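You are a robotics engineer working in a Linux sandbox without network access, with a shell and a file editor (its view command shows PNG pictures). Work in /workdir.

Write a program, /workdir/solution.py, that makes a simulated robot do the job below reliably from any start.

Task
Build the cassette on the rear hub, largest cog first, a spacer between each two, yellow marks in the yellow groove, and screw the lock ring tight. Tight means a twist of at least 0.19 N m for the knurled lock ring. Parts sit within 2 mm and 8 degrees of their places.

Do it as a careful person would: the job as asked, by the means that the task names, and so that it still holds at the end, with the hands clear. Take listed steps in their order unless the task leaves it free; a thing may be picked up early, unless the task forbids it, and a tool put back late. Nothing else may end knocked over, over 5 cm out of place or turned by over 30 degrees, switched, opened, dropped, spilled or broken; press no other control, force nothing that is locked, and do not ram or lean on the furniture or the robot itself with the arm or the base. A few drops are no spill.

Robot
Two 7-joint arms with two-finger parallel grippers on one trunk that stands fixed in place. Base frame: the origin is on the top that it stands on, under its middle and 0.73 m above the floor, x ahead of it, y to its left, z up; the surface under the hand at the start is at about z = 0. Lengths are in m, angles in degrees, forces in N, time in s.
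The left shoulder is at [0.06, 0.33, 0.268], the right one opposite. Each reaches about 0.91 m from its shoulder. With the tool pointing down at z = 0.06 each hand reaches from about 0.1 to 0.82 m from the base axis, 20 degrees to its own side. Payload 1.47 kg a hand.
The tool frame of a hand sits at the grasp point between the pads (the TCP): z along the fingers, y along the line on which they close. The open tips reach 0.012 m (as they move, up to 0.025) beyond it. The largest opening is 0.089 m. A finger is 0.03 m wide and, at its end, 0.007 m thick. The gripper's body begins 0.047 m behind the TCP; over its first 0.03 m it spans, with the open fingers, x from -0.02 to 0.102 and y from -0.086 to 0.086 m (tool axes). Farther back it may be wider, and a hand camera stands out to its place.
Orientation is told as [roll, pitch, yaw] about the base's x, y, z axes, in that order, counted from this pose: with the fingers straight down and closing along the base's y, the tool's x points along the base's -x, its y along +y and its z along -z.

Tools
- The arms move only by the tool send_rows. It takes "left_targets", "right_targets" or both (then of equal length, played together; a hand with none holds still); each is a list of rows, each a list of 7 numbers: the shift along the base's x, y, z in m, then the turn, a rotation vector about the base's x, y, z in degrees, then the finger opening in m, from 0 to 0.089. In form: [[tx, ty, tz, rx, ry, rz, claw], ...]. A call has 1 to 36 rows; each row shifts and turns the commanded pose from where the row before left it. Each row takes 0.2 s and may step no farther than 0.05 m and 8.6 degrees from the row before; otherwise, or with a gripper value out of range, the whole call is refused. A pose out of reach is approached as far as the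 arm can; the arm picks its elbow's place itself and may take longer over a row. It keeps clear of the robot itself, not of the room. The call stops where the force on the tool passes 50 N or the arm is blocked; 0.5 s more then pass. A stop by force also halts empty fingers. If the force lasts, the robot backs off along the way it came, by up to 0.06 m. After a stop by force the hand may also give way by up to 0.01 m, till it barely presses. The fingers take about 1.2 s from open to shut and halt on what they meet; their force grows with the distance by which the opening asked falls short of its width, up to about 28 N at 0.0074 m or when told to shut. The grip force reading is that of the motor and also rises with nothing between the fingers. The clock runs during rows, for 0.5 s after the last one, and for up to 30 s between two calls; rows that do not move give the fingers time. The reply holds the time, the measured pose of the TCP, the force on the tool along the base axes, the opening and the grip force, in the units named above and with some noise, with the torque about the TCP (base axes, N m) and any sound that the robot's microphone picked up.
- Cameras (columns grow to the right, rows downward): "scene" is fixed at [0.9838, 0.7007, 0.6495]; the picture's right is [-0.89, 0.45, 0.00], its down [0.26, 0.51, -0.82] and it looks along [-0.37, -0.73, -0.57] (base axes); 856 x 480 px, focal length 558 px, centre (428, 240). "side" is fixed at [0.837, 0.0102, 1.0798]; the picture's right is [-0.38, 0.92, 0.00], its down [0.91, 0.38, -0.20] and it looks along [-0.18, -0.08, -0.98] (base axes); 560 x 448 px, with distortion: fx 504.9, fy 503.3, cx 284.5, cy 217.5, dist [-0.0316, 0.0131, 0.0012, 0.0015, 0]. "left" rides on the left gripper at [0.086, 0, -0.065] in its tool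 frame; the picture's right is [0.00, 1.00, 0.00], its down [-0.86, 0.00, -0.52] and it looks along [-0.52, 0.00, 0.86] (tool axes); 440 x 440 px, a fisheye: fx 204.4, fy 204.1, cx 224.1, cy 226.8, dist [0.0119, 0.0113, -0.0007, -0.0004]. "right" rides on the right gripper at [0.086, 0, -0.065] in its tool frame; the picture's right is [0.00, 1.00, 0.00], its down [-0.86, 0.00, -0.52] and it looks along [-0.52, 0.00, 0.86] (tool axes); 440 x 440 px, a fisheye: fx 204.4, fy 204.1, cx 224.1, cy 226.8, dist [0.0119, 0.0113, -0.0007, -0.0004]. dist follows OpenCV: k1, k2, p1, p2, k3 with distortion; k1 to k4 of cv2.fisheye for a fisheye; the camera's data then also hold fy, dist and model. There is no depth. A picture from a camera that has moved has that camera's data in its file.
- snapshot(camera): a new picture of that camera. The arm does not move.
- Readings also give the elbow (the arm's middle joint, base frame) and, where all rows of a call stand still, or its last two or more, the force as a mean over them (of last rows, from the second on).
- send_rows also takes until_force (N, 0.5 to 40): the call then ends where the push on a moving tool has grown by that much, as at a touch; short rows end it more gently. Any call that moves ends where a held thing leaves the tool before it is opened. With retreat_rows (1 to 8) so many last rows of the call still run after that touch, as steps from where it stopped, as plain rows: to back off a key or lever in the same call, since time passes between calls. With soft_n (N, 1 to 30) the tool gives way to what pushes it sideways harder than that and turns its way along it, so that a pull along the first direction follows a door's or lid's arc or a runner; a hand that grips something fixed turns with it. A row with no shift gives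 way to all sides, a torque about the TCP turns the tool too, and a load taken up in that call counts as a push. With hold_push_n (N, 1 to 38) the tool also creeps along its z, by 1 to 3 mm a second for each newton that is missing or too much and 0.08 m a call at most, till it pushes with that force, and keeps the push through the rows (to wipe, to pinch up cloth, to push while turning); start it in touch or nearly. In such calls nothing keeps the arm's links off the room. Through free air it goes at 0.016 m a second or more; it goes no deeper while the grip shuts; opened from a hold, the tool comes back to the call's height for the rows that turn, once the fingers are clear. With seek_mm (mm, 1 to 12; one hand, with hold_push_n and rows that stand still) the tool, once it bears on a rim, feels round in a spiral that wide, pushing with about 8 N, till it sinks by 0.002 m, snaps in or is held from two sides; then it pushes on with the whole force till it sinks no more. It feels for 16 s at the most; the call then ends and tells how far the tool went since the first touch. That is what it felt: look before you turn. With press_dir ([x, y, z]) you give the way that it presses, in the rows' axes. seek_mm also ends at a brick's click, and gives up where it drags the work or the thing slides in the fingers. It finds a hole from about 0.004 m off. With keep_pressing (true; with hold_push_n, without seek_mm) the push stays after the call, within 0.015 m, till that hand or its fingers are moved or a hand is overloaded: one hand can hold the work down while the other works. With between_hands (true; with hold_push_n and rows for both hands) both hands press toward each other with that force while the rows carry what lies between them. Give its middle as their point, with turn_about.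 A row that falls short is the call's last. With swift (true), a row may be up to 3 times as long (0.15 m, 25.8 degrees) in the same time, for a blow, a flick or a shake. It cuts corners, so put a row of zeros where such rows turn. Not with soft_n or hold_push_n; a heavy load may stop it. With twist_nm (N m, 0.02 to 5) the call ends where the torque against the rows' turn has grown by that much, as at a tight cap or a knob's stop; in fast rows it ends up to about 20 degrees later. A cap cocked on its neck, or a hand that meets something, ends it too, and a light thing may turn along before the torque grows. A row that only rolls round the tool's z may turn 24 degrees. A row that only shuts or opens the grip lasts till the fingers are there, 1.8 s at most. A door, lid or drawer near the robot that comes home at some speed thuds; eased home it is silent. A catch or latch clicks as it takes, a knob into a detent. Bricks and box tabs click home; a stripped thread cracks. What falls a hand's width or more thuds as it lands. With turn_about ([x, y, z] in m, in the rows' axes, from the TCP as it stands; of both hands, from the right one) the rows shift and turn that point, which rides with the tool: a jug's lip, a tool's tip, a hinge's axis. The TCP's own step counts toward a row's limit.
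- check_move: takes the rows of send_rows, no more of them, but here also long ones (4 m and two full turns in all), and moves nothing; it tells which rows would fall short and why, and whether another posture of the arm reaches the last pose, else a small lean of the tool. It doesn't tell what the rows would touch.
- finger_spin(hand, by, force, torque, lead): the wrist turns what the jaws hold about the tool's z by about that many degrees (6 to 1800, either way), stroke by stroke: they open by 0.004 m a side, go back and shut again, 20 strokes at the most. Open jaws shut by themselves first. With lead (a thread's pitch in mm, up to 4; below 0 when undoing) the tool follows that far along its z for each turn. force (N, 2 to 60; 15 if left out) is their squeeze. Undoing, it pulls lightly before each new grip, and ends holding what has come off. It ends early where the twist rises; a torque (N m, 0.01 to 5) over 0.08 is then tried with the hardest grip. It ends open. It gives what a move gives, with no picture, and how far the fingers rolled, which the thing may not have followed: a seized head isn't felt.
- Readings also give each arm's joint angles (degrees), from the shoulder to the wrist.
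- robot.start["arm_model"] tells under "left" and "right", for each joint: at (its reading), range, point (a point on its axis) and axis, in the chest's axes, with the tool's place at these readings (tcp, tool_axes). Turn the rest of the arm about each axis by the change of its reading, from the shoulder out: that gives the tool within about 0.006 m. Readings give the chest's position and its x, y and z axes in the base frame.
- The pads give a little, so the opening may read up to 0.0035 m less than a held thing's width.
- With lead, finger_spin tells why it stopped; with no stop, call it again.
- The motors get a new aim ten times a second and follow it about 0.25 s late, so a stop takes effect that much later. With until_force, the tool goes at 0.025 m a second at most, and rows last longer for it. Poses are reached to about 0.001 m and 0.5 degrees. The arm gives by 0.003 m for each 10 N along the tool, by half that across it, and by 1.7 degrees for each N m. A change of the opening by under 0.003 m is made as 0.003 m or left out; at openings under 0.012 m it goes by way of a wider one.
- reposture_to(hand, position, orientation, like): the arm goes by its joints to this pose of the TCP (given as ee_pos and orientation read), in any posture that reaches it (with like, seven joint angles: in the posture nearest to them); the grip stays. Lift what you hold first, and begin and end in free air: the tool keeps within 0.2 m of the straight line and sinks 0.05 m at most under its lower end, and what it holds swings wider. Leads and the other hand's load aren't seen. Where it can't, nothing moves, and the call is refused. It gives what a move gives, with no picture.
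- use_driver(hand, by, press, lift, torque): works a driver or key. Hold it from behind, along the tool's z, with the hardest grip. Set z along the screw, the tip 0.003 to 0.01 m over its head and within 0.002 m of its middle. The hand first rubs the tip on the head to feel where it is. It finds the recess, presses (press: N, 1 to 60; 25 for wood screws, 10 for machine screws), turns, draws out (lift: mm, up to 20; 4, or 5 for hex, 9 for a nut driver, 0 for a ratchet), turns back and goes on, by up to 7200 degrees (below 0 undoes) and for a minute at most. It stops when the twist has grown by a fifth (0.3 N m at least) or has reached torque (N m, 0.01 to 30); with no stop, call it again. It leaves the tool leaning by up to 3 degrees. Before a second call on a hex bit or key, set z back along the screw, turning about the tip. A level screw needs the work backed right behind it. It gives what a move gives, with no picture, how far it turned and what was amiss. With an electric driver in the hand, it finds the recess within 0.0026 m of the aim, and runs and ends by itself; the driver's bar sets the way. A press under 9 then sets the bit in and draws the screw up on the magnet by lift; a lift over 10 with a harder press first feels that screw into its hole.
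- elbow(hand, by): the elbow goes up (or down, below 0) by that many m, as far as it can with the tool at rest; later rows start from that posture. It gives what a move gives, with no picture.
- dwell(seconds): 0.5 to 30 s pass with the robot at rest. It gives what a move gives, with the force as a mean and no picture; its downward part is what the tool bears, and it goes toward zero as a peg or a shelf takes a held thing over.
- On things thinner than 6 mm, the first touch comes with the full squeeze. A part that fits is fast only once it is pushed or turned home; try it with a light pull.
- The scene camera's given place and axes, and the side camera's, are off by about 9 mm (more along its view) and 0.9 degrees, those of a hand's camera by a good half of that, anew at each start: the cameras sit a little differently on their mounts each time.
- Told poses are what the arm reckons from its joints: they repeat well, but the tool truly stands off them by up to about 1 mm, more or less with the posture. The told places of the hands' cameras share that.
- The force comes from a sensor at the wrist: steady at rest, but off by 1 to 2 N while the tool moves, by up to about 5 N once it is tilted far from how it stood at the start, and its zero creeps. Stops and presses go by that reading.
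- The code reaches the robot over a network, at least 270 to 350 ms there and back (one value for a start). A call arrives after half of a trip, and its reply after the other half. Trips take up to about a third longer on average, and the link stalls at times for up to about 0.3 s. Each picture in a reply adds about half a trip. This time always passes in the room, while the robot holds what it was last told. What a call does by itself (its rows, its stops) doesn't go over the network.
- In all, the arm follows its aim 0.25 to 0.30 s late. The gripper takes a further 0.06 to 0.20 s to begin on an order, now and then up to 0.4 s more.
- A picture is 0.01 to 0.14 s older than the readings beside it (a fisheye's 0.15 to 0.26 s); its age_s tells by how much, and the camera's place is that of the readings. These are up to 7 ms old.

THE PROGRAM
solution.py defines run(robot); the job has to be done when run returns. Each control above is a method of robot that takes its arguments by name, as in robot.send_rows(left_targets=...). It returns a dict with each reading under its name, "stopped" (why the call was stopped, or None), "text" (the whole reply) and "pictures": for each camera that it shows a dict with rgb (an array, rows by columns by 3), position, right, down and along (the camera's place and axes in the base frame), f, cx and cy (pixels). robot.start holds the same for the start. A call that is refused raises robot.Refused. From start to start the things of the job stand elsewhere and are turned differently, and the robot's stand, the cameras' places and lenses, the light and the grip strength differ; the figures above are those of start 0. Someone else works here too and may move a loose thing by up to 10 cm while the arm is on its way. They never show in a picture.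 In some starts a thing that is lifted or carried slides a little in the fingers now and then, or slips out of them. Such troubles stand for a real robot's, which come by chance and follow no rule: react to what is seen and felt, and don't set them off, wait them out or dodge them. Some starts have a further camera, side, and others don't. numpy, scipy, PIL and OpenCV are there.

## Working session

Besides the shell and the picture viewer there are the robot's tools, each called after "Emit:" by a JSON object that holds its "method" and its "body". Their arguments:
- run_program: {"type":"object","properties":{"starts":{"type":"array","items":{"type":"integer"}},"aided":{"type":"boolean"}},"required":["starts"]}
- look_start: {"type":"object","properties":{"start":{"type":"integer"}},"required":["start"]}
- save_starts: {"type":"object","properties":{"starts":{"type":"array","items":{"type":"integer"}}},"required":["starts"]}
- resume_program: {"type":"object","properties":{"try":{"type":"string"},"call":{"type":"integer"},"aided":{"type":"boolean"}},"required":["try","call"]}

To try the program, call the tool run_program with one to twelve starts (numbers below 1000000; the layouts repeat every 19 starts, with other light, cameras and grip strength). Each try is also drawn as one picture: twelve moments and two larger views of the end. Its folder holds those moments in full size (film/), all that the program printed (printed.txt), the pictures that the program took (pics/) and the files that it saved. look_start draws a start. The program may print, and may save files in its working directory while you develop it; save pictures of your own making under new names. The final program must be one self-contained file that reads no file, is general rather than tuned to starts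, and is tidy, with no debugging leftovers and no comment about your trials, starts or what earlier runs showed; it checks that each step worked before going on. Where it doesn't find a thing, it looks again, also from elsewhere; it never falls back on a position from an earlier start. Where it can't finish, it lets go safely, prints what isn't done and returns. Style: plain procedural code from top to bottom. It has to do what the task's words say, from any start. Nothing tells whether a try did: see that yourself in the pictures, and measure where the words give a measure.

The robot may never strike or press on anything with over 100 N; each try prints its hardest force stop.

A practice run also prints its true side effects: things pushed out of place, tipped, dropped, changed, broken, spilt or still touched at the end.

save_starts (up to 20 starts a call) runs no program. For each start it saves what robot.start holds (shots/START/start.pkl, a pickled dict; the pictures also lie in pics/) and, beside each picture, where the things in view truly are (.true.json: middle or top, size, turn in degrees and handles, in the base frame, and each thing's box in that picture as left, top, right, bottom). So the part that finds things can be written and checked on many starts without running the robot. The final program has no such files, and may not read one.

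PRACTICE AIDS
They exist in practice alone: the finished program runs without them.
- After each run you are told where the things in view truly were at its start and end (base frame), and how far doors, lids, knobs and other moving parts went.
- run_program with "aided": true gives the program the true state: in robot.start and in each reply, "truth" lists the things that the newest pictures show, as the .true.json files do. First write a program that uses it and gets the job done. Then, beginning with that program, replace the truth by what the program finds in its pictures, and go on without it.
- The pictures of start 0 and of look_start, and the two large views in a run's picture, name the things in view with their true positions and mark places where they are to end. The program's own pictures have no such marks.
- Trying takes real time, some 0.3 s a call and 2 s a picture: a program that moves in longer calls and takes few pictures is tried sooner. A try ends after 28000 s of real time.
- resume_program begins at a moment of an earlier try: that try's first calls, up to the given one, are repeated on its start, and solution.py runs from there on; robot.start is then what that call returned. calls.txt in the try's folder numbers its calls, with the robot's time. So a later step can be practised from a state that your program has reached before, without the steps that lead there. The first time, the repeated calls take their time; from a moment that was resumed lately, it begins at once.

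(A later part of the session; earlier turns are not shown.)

```bash
cd /workdir && ls && cat mk.sh && wc -l src/*.py && cat src/m.py
```

```text
__pycache__
ba.py
cal1.py
cal2.py
cmd.py
crop.py
dev.py
e.py
ed.py
fnd.py
geo.py
hs.py
ikx.py
lg.py
lib0.py
lib1.py
mk.sh
mont.py
mounts.pkl
names.py
old
pics
pv.py
rk.py
runs
shots
show.py
shp.py
shp2.py
solution.py
src
start0
t.py
t2.py
t3.py
t4.py
tmp.py
tr.py
tv.py
v
#!/bin/bash
# usage: mk.sh [experiment file]
cd /workdir; cat src/v0.py src/v1.py src/m.py src/dbg.py $1 | grep -v '^from v[01] import' > solution.py; python3 -m py_compile solution.py
   49 src/dbg.py
  899 src/m.py
  138 src/v0.py
  185 src/v1.py
 1271 total
from v1 import *
SIDE = {"left": 1, "right": -1}
OTHER = {"left": "right", "right": "left"}
TOOL_DOWN = np.diag([-1.0, 1.0, -1.0])
POSTURE = [-20, 8, 15, 100, 0, 73, 0]
ARM_LENGTH = 0.637
CAMERA_OUT = 0.086
OPENINGS = [0, 0.02, 0.04, 0.05, 0.06, 0.07, 0.089]
FINGER_REACH = [0.0247, 0.0253, 0.0243, 0.0232, 0.0213, 0.0188, 0.0125]
WIDEST_RIM = 0.08
RING_GRIP = 0.1555
TRAVEL = 0.18
TRAY_TOP, PEG_REST, HUB_SHOULDER, HUB_TOP = 0.009, 0.021, 0.0922, 0.128
ORDER = [part for pair in zip(COGS, (*SPACERS, "lock ring")) for part in pair]
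SEAT = {part: HUB_SHOULDER + 0.0047 * (k // 2) + 0.0018 * (k % 2) for k, part in enumerate(ORDER[:-1])} | {"lock ring": HUB_TOP}
rig = {}


def note(*words):
    pass


def frame(x, z):
    return np.column_stack([x, np.cross(z, x), z])


def downward(camera_side, pitch=0):
    return turn(-pitch * heading(camera_side + 90)) @ frame(heading(camera_side), -UP)


def inward(hand):
    return -90 * SIDE[hand]


def finger_reach(opening):
    return float(np.interp(opening, OPENINGS, FINGER_REACH))


def shoulder(hand):
    return np.array([0.06, 0.33 * SIDE[hand], 0.268])


def stretch(hand, position, pointing=-UP):
    span = position - 0.247 * pointing - shoulder(hand)
    along = span @ pointing
    return np.hypot(along, np.linalg.norm(span - along * pointing) - 0.076)


def bearing(hand, position):
    return azimuth(position - shoulder(hand))


def can_reach(hand, position, tool):
    wrist = wrap(swing_and_twist(tool)[3] - bearing(hand, position))
    return stretch(hand, position, tool[:, 2]) < ARM_LENGTH and abs(wrist) < 145


def within_reach(hand, position, pointing=-UP):
    for _ in range(60):
        if stretch(hand, position, pointing) > ARM_LENGTH:
            position = position - 0.005 * heading(bearing(hand, position - 0.247 * pointing))
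    return position


def read(hand, name):
    return np.array(rig["reading"][f"{hand}_{name}"])


def pose(hand):
    turned = Rotation.from_euler("xyz", read(hand, "orientation"), degrees=True).as_matrix()
    return read(hand, "ee_pos") + rig["offset"][hand], turned @ TOOL_DOWN


def holding(hand):
    return rig["opening"][hand] == 0 and read(hand, "gripper_width") > 0.0008 and read(hand, "finger_force") > 5


def send(hand, steps, **options):
    for first in range(0, len(steps), 36):
        rows = [[*map(float, step), rig["opening"][hand]] for step in steps[first:first + 36]]
        rig["reading"] = rig["robot"].send_rows(**{hand + "_targets": rows}, **options)
        if rig["reading"]["stopped"]:
            break
    return rig["reading"]["stopped"]


def swing_and_twist(axes):
    hinge = np.cross(-UP, axes[:, 2])
    sine = np.linalg.norm(hinge)
    swing = hinge / max(sine, 1e-9) * np.degrees(np.arctan2(sine, -axes[2, 2]))
    return np.r_[swing, azimuth(turn(-swing) @ axes[:, 0])]


def path(hand, position, axes, stride):
    here, now = pose(hand)
    start, end = swing_and_twist(now), swing_and_twist(axes)
    wrist = read(hand, "joint angles")[6]
    twist = wrap(end[3] - start[3])
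    if abs(twist) > 20:
        sweep = wrap(bearing(hand, position) - bearing(hand, here))
        twist = sweep + SIDE[hand] * (wrap(wrist + SIDE[hand] * (twist - sweep)) - wrist)
    end[3] = start[3] + twist
    angle = np.linalg.norm(end[:3] - start[:3]) + abs(end[3] - start[3])
    count = int(max(1, np.ceil(np.linalg.norm(position - here) / stride), np.ceil(angle / 8.4)))
    turns = [turn(v[:3]) @ downward(v[3]) for v in np.linspace(start, end, count + 1)]
    return [np.r_[(position - here) / count, Rotation.from_matrix(b @ a.T).as_rotvec(degrees=True)] for a, b in zip(turns, turns[1:])]


def move(hand, position, axes, stride, **options):
    start = pose(hand)[0]
    stopped = send(hand, path(hand, position, axes, stride), **options)
    slipping = "left the tool" in (stopped or "")
    if rig["opening"][hand] == 0 and (slipping or not holding(hand)):
        note("SLIP?", stopped, read(hand, "gripper_width"), read(hand, "finger_force"), pose(hand)[0])
        send(hand, [np.zeros(6)] * 4)
        if not holding(hand):
            rig["let go at"] = (start + pose(hand)[0]) / 2
            raise RuntimeError(f"the part slipped out of the {hand} hand")
    return None if slipping else stopped


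def go(hand, position, axes, stride=0.045):
    for _ in range(2):
        stopped = move(hand, position, axes, stride)
        if stopped:
            raise RuntimeError(f"the {hand} arm was stopped ({stopped})")
        here, now = pose(hand)
        if np.linalg.norm(here - position) < 0.004 and Rotation.from_matrix(now @ axes.T).magnitude() < 0.03:
            return
        note("go miss", hand, (here - position) * 1e3, np.degrees(Rotation.from_matrix(now @ axes.T).magnitude()), position, stretch(hand, position, axes[:, 2]))
    if np.linalg.norm(here - position) > 0.015:
        raise RuntimeError(f"the {hand} arm does not reach {position.round(2)}")


def feel(hand, position, axes, force, stride=0.004):
    return move(hand, position, axes, stride, until_force=force)


def grip(hand, opening):
    rig["opening"][hand] = float(opening)
    send(hand, [np.zeros(6)])
    return float(read(hand, "gripper_width"))


def let_go(hand, clearance):
    grip(hand, min(float(read(hand, "gripper_width")) + clearance, 0.089))


def look(hand):
    view = make_view(rig["robot"].snapshot(camera=hand)["pictures"][hand])
    view["position"] += rig["offset"][hand]
    return mounted(view, rig["mount"][hand])


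def rise(hand, z):
    position, tool = pose(hand)
    if position[2] < z - 0.005:
        go(hand, within_reach(hand, at_height(position, z), tool[:, 2]), tool)


def settle(hand, position):
    rig["reading"] = rig["robot"].reposture_to(hand=hand, position=list(position), orientation=[0, 0, 180], like=POSTURE)


def wrist_flipped(hand):
    return read(hand, "joint angles")[5] < 0


def park(hand):
    position = np.array([0.56, 0.40 * SIDE[hand], 0.28])
    if np.linalg.norm(pose(hand)[0] - position) > 0.01:
        rise(hand, 0.26 if wrist_flipped(hand) else 0.22)
        if not wrist_flipped(hand):
            go(hand, position, downward(0))
        if np.abs(read(hand, "joint angles") - POSTURE).max() > 25:
            settle(hand, position)


def hover(hand, position, tool):
    park(OTHER[hand])
    if wrist_flipped(hand) and not holding(hand):
        park(hand)
    rise(hand, TRAVEL)
    go(hand, within_reach(hand, position, tool[:, 2]), tool)


def look_from(hand, position, side):
    hover(hand, position, downward(side))
    return look(hand)


def placed(grasp, origin, axes):
    return origin + axes @ grasp[0], axes @ grasp[1]


def held(hand, origin, axes):
    position, tool = pose(hand)
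    return axes.T @ (position - origin), axes.T @ tool


def carried(hand, grasp):
    position, tool = pose(hand)
    axes = tool @ grasp[1].T
    return position - axes @ grasp[0], axes


def seat_axes():
    return turn(rig["groove"] * UP)


def overview(hand):
    return look_from(hand, np.array([0.58, 0.25 * SIDE[hand], 0.28]), 0)


def survey_hub(hand, slack):
    for attempt in range(5):
        first = overview(hand) if attempt % 2 == 0 else look_from(hand, np.array([0.6, 0.05 * SIDE[hand], 0.28]), 0)
        _, centre, _ = search([first], PLATE, np.array([0.55, 0.05, 0]), LEVEL, 0.3, range(0, 90, 6), 0.003)[0]
        views = [look_from(hand, np.maximum(centre + offset, [0.35, -1, 0]), side)
                 for offset, side in (([-0.07, 0, 0.24], 0), ([0, 0, TRAVEL], 0), ([0, 0, TRAVEL], 90), ([0, 0, TRAVEL], -90))]
        quality, mount, centre, groove = fit_hub(views + [first], centre, slack, bool(rig["fitted"]))
        note("hub survey", hand, quality, mount * [1e3, 1e3, 1e3, 1, 1, 1], centre * 1e3, groove)
        if quality > 0.25:
            return mount, centre, groove
    raise RuntimeError("the hub is not found")


def calibrate():
    for _ in range(3):
        rig["mount"] = dict.fromkeys(SIDE, np.zeros(6))
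        left_mount, rig["hub"], rig["groove"] = survey_hub("left", 1)
        right_mount, centre, groove = survey_hub("right", 1)
        if np.linalg.norm(centre - rig["hub"]) < 0.006 and abs(wrap(groove - rig["groove"])) < 2:
            rig["mount"] = {"left": left_mount, "right": right_mount}
            rig["offset"]["right"] = rig["hub"] - centre
            return
    raise RuntimeError("the two hands do not agree on where the hub is")


def refind_hub(hand):
    _, rig["hub"], rig["groove"] = survey_hub(hand, 0.001)


def see_hub(view):
    _, centre, axes = search([view], HUB_END, rig["hub"], seat_axes(), 0.003, grain=0.0005)[0]
    quality, centre, _ = refine([view], HUB_END, centre, axes, [0.001, 0.001, 1e-5, 0.001, 0.001, 0.01])
    note("hub", quality, (centre - rig["hub"]) * 1e3)
    return centre if quality > 0.5 else None


def look_at_hub(hand, tool):
    for again in (False, True):
        if again:
            refind_hub(OTHER[hand] if holding(hand) else hand)
        hover(hand, at_height(rig["hub"] - CAMERA_OUT * heading(azimuth(tool[:, 0])), TRAVEL), tool)
        view = look(hand)
        hub = see_hub(view)
        if hub is not None:
            return view, hub
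    return view, rig["hub"]


def survey_rack():
    _, centre, axes = search([overview("right")], RACK, np.array([0.55, -0.25, 0]), LEVEL, 0.2, range(-60, 60, 4), 0.0025)[0]
    views = [look_from("right", np.maximum(centre + axes @ [along, -0.04, TRAVEL], [0.42, -1, 0]), azimuth(axes[:, 1])) for along in (0.11, 0, -0.11)]
    _, centre, axes = search(views[1:2], RACK, centre, axes, 0.025, range(-6, 7, 2), 0.0015)[0]

    def behind_cogs(eye, points):
        along = (points - centre) @ axes[:, 0]
        eye_along = (eye - centre) @ axes[:, 0] - along + wrap(along, 0.052)
        return (wrap(along, 0.052) * eye_along < 0) & (np.abs(eye_along) > 0.012)
    _, centre, axes = refine(views, RACK, centre, axes, [0.003, 0.003, 0.0001, 0.01, 0.01, 2], (4, 3, 2, 1.5), behind_cogs)
    face = frame(axes[:, 1], axes[:, 0])
    slots = [centre + 0.052 * k * axes[:, 0] for k in range(-3, 4)]
    oblique = [[view for view in views if abs((view["position"] - slot) @ axes[:, 0]) > 0.06] or views for slot in slots]
    found = [[search(seen, COGS[teeth], at_height(slot, tip_radius(teeth) + 0.0075), face, 0.005, range(0, 360, 2), 0.001)[0]
              for teeth in UPRIGHT] for slot, seen in zip(slots, oblique)]
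    for slot, size in zip(*linear_sum_assignment([[-score for score, _, _ in row] for row in found])):
        rig["places"][UPRIGHT[size]] = refine(oblique[slot], COGS[UPRIGHT[size]], *found[slot][size][1:], [0.002, 0.002, 0.002, 0.5, 1, 3])[1:]
        rig["fixtures"].append(patch(at_height(slots[slot], 0.02), axes, 0.0055, 0.038))


def survey_pegs():
    view = look_from("right", np.array([0.5, -0.13, 0.2]), 0)
    bore = np.vstack([outline(circle(0.0172), 0.001, ANY, 0, 0.002), outline(circle(0.0145), 0.001, YELLOW, 0, 0.002)])
    spots = search([view], bore, np.array([0.55, -0.2, PEG_REST + 0.001]), LEVEL, 0.22, grain=0.0015, count=6)
    found = [[search([view], COGS[teeth], spot, LEVEL, 0.004, range(0, 360, 4), 0.001)[0] for teeth in FLAT] for _, spot, _ in spots]
    for spot, size in zip(*linear_sum_assignment([[-score for score, _, _ in row] for row in found])):
        rig["places"][FLAT[size]] = found[spot][size][1:]
    view = overview("left")
    found = search([view], SPACER, np.array([0.55, 0.28, PEG_REST + 0.0015]), LEVEL, 0.25, grain=0.0015, count=len(SPACERS))
    rig["places"].update(zip(SPACERS, sorted(((origin, axes) for _, origin, axes in found), key=lambda place: place[0][1])))
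    rig["places"]["lock ring"] = search([view], RING, np.array([0.55, 0.28, TRAY_TOP + 0.004]), LEVEL, 0.25, grain=0.0015)[0][1:]
    for origin, _ in map(rig["places"].get, FLAT + SPACERS):
        rig["fixtures"] += [disc(at_height(origin, PEG_REST + 0.003), 0.014), disc(at_height(origin, PEG_REST), 0.016)]
    pegs = np.array([origin[:2] @ [1, 1j] for _, origin, _ in found])
    steps = (pegs[:, None] - pegs).ravel()
    rows = np.degrees(np.angle((steps[np.abs(steps) < 0.09] ** 4).sum())) / 4
    for _, origin, _ in found:
        rig["fixtures"] += [patch(at_height(origin, PEG_REST), turn((rows + arm) * UP), 0.024, 0.001) for arm in (45, 135)]
    rig["homes"] = {part: origin for part, (origin, _) in rig["places"].items() if part not in UPRIGHT}


def inspect(spot):
    hand = "left" if spot[1] > rig["hub"][1] - 0.03 else "right"
    middle = np.array([max(spot[0], 0.46), spot[1] + 0.05 * SIDE[hand], TRAVEL])
    rig["opening"][hand] = 0.07
    beyond = stretch(hand, middle + [0.05, 0, 0]) < ARM_LENGTH
    return [look_from(hand, middle + [along, 0, 0], inward(hand)) for along in ((-0.08, 0.08) if beyond else (-0.13, -0.05))]


def belongs_to_another(part, point):
    return any(np.linalg.norm(origin + axes @ landmark(other) - point) < 0.012 for other, (origin, axes) in rig["places"].items() if other != part)


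def recognise(views, part, spot):
    seeds = yellow_marks(views, spot, 0.09, 8) if part in COGS else round_spots(views, part, spot, 0.08, 6)
    for seed in [seed for seed in seeds if not belongs_to_another(part, seed)][:4]:
        quality, origin, axes = pose_around(views, part, seed)
        note("  seed", part, seed * 1e3, quality, origin * 1e3, tilt(axes))
        in_stack = np.linalg.norm((origin - rig["hub"])[:2]) < 0.004 and origin[2] < SEAT[part] - 0.002
        if quality > (0.36 if part in COGS else 0.5) and not in_stack and not belongs_to_another(part, origin + axes @ landmark(part)):
            rivals = [teeth for teeth in COGS if part in COGS and teeth != part]
            if all(match(views, teeth, origin, axes, 0.002, 3, 0.003, 3)[0] < quality for teeth in rivals):
                return origin, axes
    return None


def find(part, lost_at):
    origin, axes = rig["places"][part]
    views = inspect(origin)
    upright = tilt(axes) > 85
    quality, *place = match(views, part, origin, axes, 0.01, 15, 0.002, 0.3 if upright else 2)
    note("find", part, quality, (place[0] - origin) * 1e3, tilt(place[1]))
    likely = quality > (0.3 if upright else 0.5 if part in COGS else 0.7)
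    if likely and (quality > 0.7 or not rig["mishaps"]):
        return place
    place = recognise(views, part, origin) or likely and place
    start = origin if lost_at is None else lost_at
    grid = [np.array([x, y, 0]) for x in (0.42, 0.55, 0.68) for y in np.arange(-0.52, 0.53, 0.13)]
    for spot in [start, *sorted(grid, key=lambda spot: np.linalg.norm((spot - start)[:2]))]:
< truncated lines 391-636 >
...g("right"):
        let_go("right", 0.01)
    for hand in sorted(SIDE, key=lambda hand: (holding(hand), hand == "left")):
        if holding(hand):
            set_down(hand, part)
        else:
            if rig["opening"][hand] == 0:
                let_go(hand, 0.012)
            withdraw(hand)
            park(hand)


def see_in_hand(view, hand, part, grasp):
    origin, axes = carried(hand, grasp)
    quality, seen, seen_axes = match([view], part, origin, axes, 0.008, 15, 0.001, 3)
    note("in hand", quality, pose(hand)[1].T @ (seen - origin) * 1e3, pose(hand)[1].T @ Rotation.from_matrix(seen_axes @ axes.T).as_rotvec(degrees=True))
    if quality < 0.4 or tilt(seen_axes) > 20:
        raise RuntimeError("the part does not sit straight in the fingers")
    if tilt(axes.T @ seen_axes) < 3:
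        seen_axes = axes @ turn(azimuth(axes.T @ seen_axes[:, 0]) * UP)
    rig["grasp"][hand] = held(hand, seen, seen_axes)
    return rig["grasp"][hand]


def slide_on(hand, part, grasp, hub, axes, release, miss):
    def at(bottom):
        position, tool = placed(grasp, at_height(hub, bottom + THICKNESS[part] / 2), axes)
        return position + miss, tool

    def lower_to(bottom, force, stride):
        stopped = feel(hand, *at(bottom), force, stride)
        reached = carried(hand, grasp)[0][2] - THICKNESS[part] / 2
        note("lower", bottom * 1e3, reached * 1e3, bool(stopped), read(hand, "force"))
        return reached
    if feel(hand, *at(HUB_TOP + 0.02), 12):
        raise RuntimeError("the hand met something on its way to the hub")
    go(hand, *at(HUB_TOP + 0.009), 0.004)
    if lower_to(max(release - 0.001, HUB_TOP - 0.008), 3, 0.0012) < max(HUB_TOP - 0.0035, release + 0.001):
        if release > HUB_TOP - 0.007 or lower_to(release - 0.001, 6, 0.003) < release + 0.003:
            rig["places"][part], rig["let go at"] = (at_height(rig["hub"], HUB_TOP), axes), rig["hub"]
            return True
    if feel(hand, *at(HUB_TOP + 0.014), 20):
        raise RuntimeError("the part is stuck on the hub")
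    return False


def fit_from_above(hand, part, grasp):
    by_rim = read(hand, "gripper_width") > RADIUS[part]
    for miss in (0, 0, 1, -1, 2, -2):
        tool = fitting_axes(hand, part, grasp) @ grasp[1]
        view, hub = look_at_hub(hand, tool)
        if not can_fit(hand, part, grasp):
            return set_down(hand, part, True)
        grasp = see_in_hand(view, hand, part, grasp)
        axes, offset = fitting_axes(hand, part, grasp), 0.001 * miss * heading(azimuth(tool[:, 0]))
        overhang = overhang_of(hand, part, grasp)
        release = SEAT[part] + max(0, overhang - 0.003 * (part in COGS)) if by_rim else HUB_TOP + 0.002 + max(0, overhang)
        note("release", overhang * 1e3, release * 1e3)
        if part == "lock ring":
            if set_ring_on(hand, grasp, hub, axes, offset):
                return screw_ring(hand, hub)
        elif slide_on(hand, part, grasp, hub, axes, min(release, HUB_TOP - 0.002) if by_rim else release, offset):
            let_go(hand, 0.01 if by_rim else 0.004)
            return rise(hand, TRAVEL)
    raise RuntimeError("the part does not go on the hub")


def set_ring_on(hand, grasp, hub, axes, miss):
    go(hand, *placed(grasp, at_height(hub + miss, 0.16), axes))
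    go(hand, *placed(grasp, at_height(hub + miss, 0.146), axes), 0.004)
    stopped = feel(hand, *placed(grasp, at_height(hub + miss, 0.132), axes), 4, 0.0012)
    note("ring set", carried(hand, grasp)[0][2] * 1e3, bool(stopped), read(hand, "force"))
    if carried(hand, grasp)[0][2] < 0.1375:
        rig["places"]["lock ring"], rig["screwed"] = (at_height(rig["hub"], 0.135), LEVEL), 0
        return True
    go(hand, *placed(grasp, at_height(hub, 0.15), axes), 0.004)
    return False


def ring_grip(hub):
    return at_height(hub, RING_GRIP - 0.001 * np.clip(rig["screwed"] / 360 - 1, 0, 1.5))


def screw_ring(hand, hub):
    tool = downward(azimuth(pose(hand)[1][:, 0]))
    for by in (240, 480, 480, 480, 480, 480):
        rig["reading"] = rig["robot"].finger_spin(hand=hand, by=by, lead=1.0, torque=0.3)
        rig["opening"][hand] = 0.052
        rig["screwed"] += abs(rig["reading"]["fingers rolled"])
        stopped = rig["reading"]["stopped"] or ""
        note("spin", rig["screwed"], (pose(hand)[0] - hub) * 1e3, read(hand, "orientation"), stopped)
        if stopped:
            break
        go(hand, ring_grip(hub), tool)
    rig["tight"] = "torque asked for" in stopped and rig["screwed"] > 600
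    if not rig["tight"] and "nothing" not in stopped:
        rig["reading"] = rig["robot"].finger_spin(hand=hand, by=-min(rig["screwed"] + 360, 1800), lead=-1.0)
        rig["screwed"] = 0
    grip(hand, 0.055)
    rise(hand, TRAVEL)


def hand_over(teeth, grasp, left_grasp):
    meeting = at_height(within_reach("right", at_height(rig["hub"], 0.29)), 0.22)
    side = approach_side(left_grasp)
    left_tool, shown = frame(-UP, -heading(side)), downward(side - 90)
    rig["opening"]["left"] = 0.026
    go("left", meeting + 0.14 * heading(side), left_tool)
    go("right", meeting + shown @ grasp[1].T @ grasp[0], shown)
    origin, axes = carried("right", grasp)
    quality, seen, seen_axes = match([look("left")], teeth, origin, axes, 0.022, 36, 0.001, 0.5)
    slid, spun = axes.T @ (seen - origin) * [1, 1, 0], azimuth(axes.T @ seen_axes[:, 0])
    note("shown", quality, slid * 1e3, spun)
    if quality < 0.35:
        raise RuntimeError("the cog is not seen in the right hand")
    grasp = held("right", origin + axes @ slid, axes @ turn(spun * UP))
    go("right", *placed(grasp, meeting, left_tool @ left_grasp[1].T))
    origin, axes = carried("right", grasp)
    position, tool = placed(left_grasp, origin, axes)
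    go("left", position - 0.04 * tool[:, 2], tool)
    move_in("left", position, tool, 0.008)
    left_grasp = close_on("left", origin, axes, 0.002)
    grip("right", 0.03)
    position, tool = pose("right")
    go("right", position - 0.05 * tool[:, 2], tool, 0.02)
    go("right", within_reach("right", at_height(meeting - 0.136 * heading(side), 0.33)), downward(side))
    go("left", *placed(left_grasp, meeting, seat_axes()))
    return left_grasp


def see_over_hub(teeth, grasp):
    for _ in range(3):
        side = approach_side(grasp)
        station = within_reach("right", at_height(rig["hub"] - CAMERA_OUT * heading(side), 0.165))
        if pose("left")[0][2] > TRAVEL:
            go("left", *placed(grasp, at_height(rig["hub"], 0.22), seat_axes()))
        if feel("left", *placed(grasp, at_height(rig["hub"], 0.144), seat_axes()), 10):
            raise RuntimeError("the left hand met something on its way to the hub")
        go("right", station, downward(side))
        view = look("right")
        hub = see_hub(view)
        if hub is not None:
            origin, axes = carried("left", grasp)
            quality, seen, seen_axes = match([view], teeth, origin, axes, 0.016, 24, 0.002, 0.5)
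            note("over", quality, (seen - origin) * 1e3, Rotation.from_matrix(seen_axes @ axes.T).as_rotvec(degrees=True))
            if quality < 0.35:
                raise RuntimeError("the cog is not seen in the left hand")
            spin = azimuth(seen_axes[:, 0]) - azimuth(axes[:, 0])
            return held("left", at_height(rig["hub"] + seen - hub, origin[2]), turn(spin * UP) @ axes)
        park("right")
        refind_hub("right")
        go("right", within_reach("right", at_height(rig["hub"] - 0.136 * heading(side), 0.33)), downward(side))
    raise RuntimeError("the end of the hub is not seen")


def fit_from_side(teeth, grasp):
    release = SEAT[teeth] + (0.009 if rig["fitted"] else 0.001)
    for miss in ((0, 0), (0, 0), (1, 0), (-1, 0), (0, 1), (0, -1)):
        grasp = see_over_hub(teeth, grasp)
        if slide_on("left", teeth, grasp, rig["hub"], seat_axes(), release, 0.0007 * np.r_[miss, 0]):
            position, tool = pose("left")
            rig["opening"]["left"] = 0.012
            go("left", position + 0.005 * UP, tool, 0.002)
            feel("left", position + 0.005 * UP - 0.035 * tool[:, 2], tool, 10)
            go("left", position + 0.03 * UP - 0.08 * tool[:, 2], tool)
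            return
    raise RuntimeError("the cog does not go on the hub")


def nearer_hand(position):
    return min(SIDE, key=lambda hand: stretch(hand, position))


def screw_ring_further(origin):
    hand = nearer_hand(origin)
    tool = downward(bearing(hand, origin))
    approach(hand, ring_grip(origin), tool, 0.055)
    move_in(hand, ring_grip(origin), tool, 0.003)
    screw_ring(hand, origin)


def refit_spacer(part):
    hand, width = nearer_hand(rig["hub"]), 2 * RADIUS[part]
    middle = bearing(hand, rig["hub"])
    _, hub = look_at_hub(hand, downward(middle))
    position = at_height(hub, max(HUB_TOP - 0.005, SEAT[part] + 0.002) + finger_reach(width))
    for tool in (downward(middle + side) for side in (0, 60, -60)):
        approach(hand, position, tool, 0.07)
        move_in(hand, position, tool, 0.003)
        note("feel for spacer", grip(hand, width - 0.004))
        if read(hand, "gripper_width") > width - 0.001:
            grasp = close_on(hand, at_height(hub, HUB_TOP + THICKNESS[part] / 2), LEVEL, width)
            lift(hand, part, 0.03)
            fit_from_above(hand, part, grasp)
            return True
        grip(hand, 0.07)
    return press_home(part, rig["hub"], LEVEL)


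def press_home(part, origin, axes):
    hand = nearer_hand(origin)
    opening, spin = (0.046, np.clip(wrap(rig["groove"] - azimuth(axes[:, 0])), -120, 120)) if part in COGS else (0.0375, 0)
    middle = bearing(hand, origin)
    side = middle + wrap((azimuth(axes[:, 2]) if tilt(axes) > 3 else 70 * rig["mishaps"]) + 90 + spin / 2 - middle, 180) * (abs(spin) < 60)
    rig["opening"][hand] = opening
    _, hub = look_at_hub(hand, downward(middle))
    start = hub + (origin - rig["hub"]) * (part in COGS)
    seated = at_height(hub, SEAT[part] + THICKNESS[part] + finger_reach(opening))
    hover(hand, at_height(start, TRAVEL), downward(side - spin / 2))
    feel(hand, at_height(start, seated[2] - 0.004), downward(side - spin / 2), 5, 0.002)
    note("press", spin, (pose(hand)[0] - seated) * 1e3)
    if pose(hand)[0][2] > seated[2] + 0.0015:
        slide = path(hand, at_height(hub, pose(hand)[0][2]), downward(side + spin / 2), 0.0005)
        wiggle = [np.r_[0.0005 * heading(angle), 0, 0, 1.2 * np.cos(np.radians(angle / 2))] for angle in range(0, 720, 40)]
        send(hand, [np.zeros(6)] * 3 + slide + wiggle, hold_push_n=5)
        note(" slid", (pose(hand)[0] - seated) * 1e3, read(hand, "force"), rig["reading"]["stopped"])
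        feel(hand, at_height(pose(hand)[0], seated[2] - 0.005), pose(hand)[1], 12, 0.002)
    above_seat = pose(hand)[0][2] - seated[2]
    note("pressed", above_seat * 1e3, read(hand, "force"))
    rise(hand, TRAVEL)
    return abs(above_seat) < 0.0015


def is_seated(part):
    if part == "lock ring":
        return rig["tight"]
    hand = min(SIDE, key=lambda hand: np.linalg.norm(pose(hand)[0] - at_height(rig["hub"], TRAVEL)) + (stretch(hand, rig["hub"]) > ARM_LENGTH))
    side = inward(hand) + (45 * SIDE[hand] if rig["mishaps"] % 2 else 0)
    height = SEAT[part] + THICKNESS[part] / 2
    if part in SPACERS:
        view = look_from(hand, at_height(rig["hub"] - 0.02 * heading(side), TRAVEL), side)
        quality = refine([view], SPACER_RIM, at_height(rig["hub"], height), LEVEL, [0.0008, 0.0008, 0.0005, 0.3, 0.3, 0.001], (3, 2, 1.5, 1.5),
                         lambda eye, points: behind_cylinder(eye, points, rig["hub"], 0.019, height, HUB_TOP + 0.002))[0]
        note("seated", part, quality)
        return quality > 0.6
    view, hub = look_at_hub(hand, downward(side))
    quality, seen, axes = refine([view], COGS[part], at_height(hub, height), seat_axes(), [0.0007, 0.0007, 0.003, 2, 2, 2], (4, 3, 2, 1.5))
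    spin = wrap(azimuth(axes[:, 0]) - rig["groove"])
    note("seated", part, quality, (seen - at_height(hub, height)) * 1e3, tilt(axes), spin)
    return quality > 0.5 and abs(seen[2] - height) < 0.0035 and tilt(axes) < 4 and abs(spin) < 4


def over_hub(point, margin):
    return np.linalg.norm((point - rig["hub"])[:2]) < margin


def mount_part(part):
    lost_at, rig["let go at"] = rig["let go at"], None
    if part in SPACERS and lost_at is not None and over_hub(lost_at, 0.03) and refit_spacer(part):
        return
    origin, axes = rig["places"][part] = find(part, lost_at)
    if rig["screwed"] and over_hub(origin, 0.005):
        screw_ring_further(origin)
    elif part != "lock ring" and over_hub(origin, 0.012) and origin[2] > HUB_SHOULDER and (tilt(axes) < 15 or part in UPRIGHT):
        press_home(part, origin, axes)
    elif part in COGS and tilt(axes) > 36:
        hand, grasp = pick_by_faces(part, origin, axes)
        left_grasp = taking_grip(part, grasp)
        if hand == "left" or part in FLAT or abs(wrap(approach_side(left_grasp) - 95)) > 18:
            set_down(hand, part)
        else:
            fit_from_side(part, hand_over(part, grasp, left_grasp))
    else:
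        hand, grasp = pick_from_above(part, origin, axes)
        if can_fit(hand, part, grasp):
            fit_from_above(hand, part, grasp)
        else:
            set_down(hand, part, True)


def fit_part(part):
    rig.update({"tried": [], "mishaps": 0, "let go at": None})
    for attempt in range(24):
        try:
            if attempt:
                free_hands(part)
            if not attempt or not is_seated(part):
                mount_part(part)
                if not is_seated(part):
                    raise RuntimeError("it is not in its place")
            rig["fitted"].append(part)
            del rig["places"][part]
            return
        except (RuntimeError, rig["robot"].Refused) as mishap:
            note("MISHAP", part, mishap)
            rig["mishaps"] += 1
    raise LookupError("it would not go into its place")


def prepare():
    for hand in SIDE:
        position, axes = pose(hand)
        go(hand, at_height(position + [0.03, 0, 0], max(position[2], 0.37)), axes)
        settle(hand, [0.58, 0.25 * SIDE[hand], 0.28])
    calibrate()
    board = at_height(rig["hub"], 0) - [max(0.09, rig["hub"][0] - 0.4), 0, 0]
    slope = turn([0, 52, 0])
    rig["fixtures"].append(patch(board - 0.15 * slope[:, 0], slope, 0.15, 0.25, 0.01))
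    survey_rack()
    survey_pegs()


def run(robot):
    rig.update(robot=robot, reading=robot.start, opening=dict.fromkeys(SIDE, 0.089), offset=dict.fromkeys(SIDE, np.zeros(3)),
               grasp={}, places={}, fixtures=[], fitted=[], screwed=0, tight=False)
    part = ORDER[0]
    try:
        prepare()
        for part in ORDER:
            fit_part(part)
    except (RuntimeError, LookupError, robot.Refused) as failure:
        print(f"Stopped at {part}: {failure}. Not fitted: {[part for part in ORDER if part not in rig['fitted']]}")
    free_hands(part)
```

```bash
cd /workdir && cat hs.py && cat e.py && cat src/dbg.py && cat ed.py
```

```text
import sys,glob,re,pickle,time
sys.path.insert(0,'src')
from m import *
np.set_printoptions(precision=1,suppress=True)
def load(d,n):
    f=glob.glob(f'{d}/s{n:03d}_*.pkl')[0]; r=pickle.load(open(f,'rb')); h=f.split('_')[-1][:-4]
    v=make_view(r['pictures'][h]); v['position']+=r['rig']['offset'][h]
    return mounted(v,r['rig']['mount'][h]), r
def hanging(views,hub,floor):
    def hidden(eye, points):
        beyond = points + 0.5 * (points - eye)
        return behind_cylinder(eye, beyond, hub, 0.0185, floor, HUB_TOP + 0.001)
    found=[]
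    for axes in leanings(70,10):
        low = axes[:,2]*[1,1,0]
        for z in (0.0, -0.004):
            origin = at_height(hub + 0.012*low, HUB_TOP + 0.002 + z - 0.012*np.linalg.norm(low))
            found.append(search(views, SPACER_RIM, origin, axes, 0.008)[0])
    fits=[refine(views, SPACER, o, a, [0.002,0.002,0.002,5,5,0.001], (3,2,1.5,1.5), hidden) for _,o,a in sorted(found,key=lambda i:-i[0])[:12]]
    return best_of(fits), sorted([round(f[0],2) for f in fits])[::-1][:6], best_of(found)
if __name__=='__main__':
  for d in sorted(glob.glob('runs/025_*')):
    L=open(d+'/log.txt').read().split('\n')
    for i,l in enumerate(L):
        if 'INJECT at hub' in l:
            n=next(x for x in L[i:] if ' seated ' in x); k=int(re.search(r'p(\d+)\]',n)[1])
            v1,r=load(d,k); views=[v1]
            if float(n.split()[-1])<0.6: views.append(load(d,k+1)[0])
            hub=r['rig']['hub']; part=ORDER[len(r['rig']['fitted'])]
            th=[t for t in r['truth'] if t['name']=='rear hub'][0]['centre']
            t=max((t for t in r['truth'] if 'spacer' in t['name']),key=lambda t:t['centre'][2])
            t0=time.time(); (q,o,a),qs,s=hanging(views,hub,SEAT[part])
            a=a*np.sign(a[2,2])
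            print(d[10:],part[-1],len(views),'true',(np.array(t['centre'])-at_height(np.array(th),0))*1e3,t.get('tilt'),'| got',(o-hub)*1e3,round(tilt(a)),round(azimuth(a[:,2])),qs,'| s',round(s[0],2),(s[1]-hub)*1e3,round(tilt(s[2])),round(time.time()-t0,1))
DROPS = 0.05
_slide_on, _dropped, _rnd = slide_on, set(), _rd.Random(int(_tm.time() * 1000) + 7)
def slide_on(hand, part, grasp, hub, axes, release, miss):
    if part in SPACERS and part not in _dropped and _rnd.random() < 0.25:
        _dropped.add(part)
        off = _rnd.uniform(0.001, 0.006) * heading(_rnd.uniform(0, 360))
        position, tool = placed(grasp, at_height(hub + off, _rnd.uniform(0.14, 0.155)), axes)
        go(hand, position, tool); grip(hand, 0.05); go(hand, at_height(position, 0.19), tool); grip(hand, 0)
        note("INJECT at hub", off * 1e3)
        rig["let go at"] = position
        raise RuntimeError("dropped at hub")
    return _slide_on(hand, part, grasp, hub, axes, release, miss)

# ---- development layer
import pickle as _pk, time as _tm, traceback as _tb
np.set_printoptions(precision=2, suppress=True, linewidth=200)
_D = dict(n=0, calls=0, log=open('log.txt', 'w'))
def note(*words):
    r = rig.get('reading', {})
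    line = f"[{r.get('clock', 0):.0f}s c{_D['calls']} p{_D['n']}] " + ' '.join(f'{w:.3g}' if isinstance(w, (float, np.floating)) and abs(w) < 1 else f'{w:.2f}' if isinstance(w, (float, np.floating)) else str(w) for w in words)
    _D['log'].write(line + '\n'); _D['log'].flush()
import random as _rd
DROPS = 0.0
def _inject(k):
    h = 'left' if 'left_targets' in k else 'right'; rows = k[h + '_targets']; key = 'fuse' + h
    if not DROPS: return
    rnd = _D.setdefault('rnd', _rd.Random(int(_tm.time() * 1000)))
    if not holding(h): _D.pop(key, None); return
    if key not in _D: _D[key] = 1 + int(rnd.expovariate(1 / 14)) if rnd.random() < DROPS else 10 ** 9
    if not np.any(np.array(rows)[:, :6]): return
    if _D[key] >= len(rows): _D[key] -= len(rows); return
    n = _D[key]; _D[key] = 10 ** 9
    while len(rows) < min(n + 6, 36): rows.append([0.0] * 7)
    for row in rows[n:n + 3]: row[6] = min(float(read(h, 'gripper_width')) + 0.008, 0.089)
    note('INJECT', h, n, len(rows))
class _Spy:
    def __init__(self, robot): self._r = robot; self.start = robot.start; self.Refused = robot.Refused; self.f = open('trace.txt', 'w'); self.g = open('calls.pkl', 'wb')
    def __getattr__(self, name):
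        def call(**k):
            if name == 'send_rows': _inject(k)
            r = getattr(self._r, name)(**k); _D['calls'] += 1
            if name == 'snapshot':
                _D['n'] += 1
                r2 = dict(r, state={a: b for a, b in rig['reading'].items() if a != 'pictures'}, rig={a: b for a, b in rig.items() if a not in ('robot', 'reading', 'fixtures')})
                _pk.dump(r2, open('s%03d_%s.pkl' % (_D['n'], k['camera']), 'wb'))
            elif name != 'check_move':
                h = k.get('hand') or ('left' if 'left_targets' in k else 'right')
                _pk.dump((name, k, {a: b for a, b in r.items() if a not in ('pictures', 'truth')}), self.g); self.g.flush()
                self.f.write(f"c{_D['calls']} {name} {h} n={len(k.get(h + '_targets', []))} t={r['clock']} " + ' '.join(f"{a[0:3]}={r[h + '_' + a]}" for a in ('ee_pos', 'orientation', 'force', 'torque', 'gripper_width', 'finger_force', 'joint angles', 'elbow')) + ' ' + ' | '.join(l for l in r['text'].split('\n') if l and not l.startswith(('left_', 'right_', 'chest', 'clock', 'left joints', 'right joints'))) + '\n'); self.f.flush()
            return r
        return call
_run = run
def run(robot):
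    t0 = _tm.time()
    _pk.dump({k: v for k, v in robot.start.items() if k != 'pictures'}, open('start.pkl', 'wb'))
    try:
        (globals().get('experiment') or _run)(_Spy(robot))
    except Exception:
        note(_tb.format_exc()); print(_tb.format_exc()[-600:])
    _pk.dump({a: b for a, b in rig.items() if a not in ('robot', 'reading')}, open('rig.pkl', 'wb'))
    note('real', _tm.time() - t0)
import re
s=open('src/m.py').read()
def sub(a,b,n=1):
    global s
    assert s.count(a)>=1,a
    assert n==0 or s.count(a)==n,(a,s.count(a))
    s=s.replace(a,b)
def func(name,new):
    global s
    m=re.search(r'^def '+name+r'\(.*?(?=^def |\Z)',s,re.S|re.M); assert m,name
    s=s[:m.start()]+(new.strip('\n')+'\n\n\n' if new else '')+s[m.end():]
def save(): open('src/m.py','w').write(s)
```

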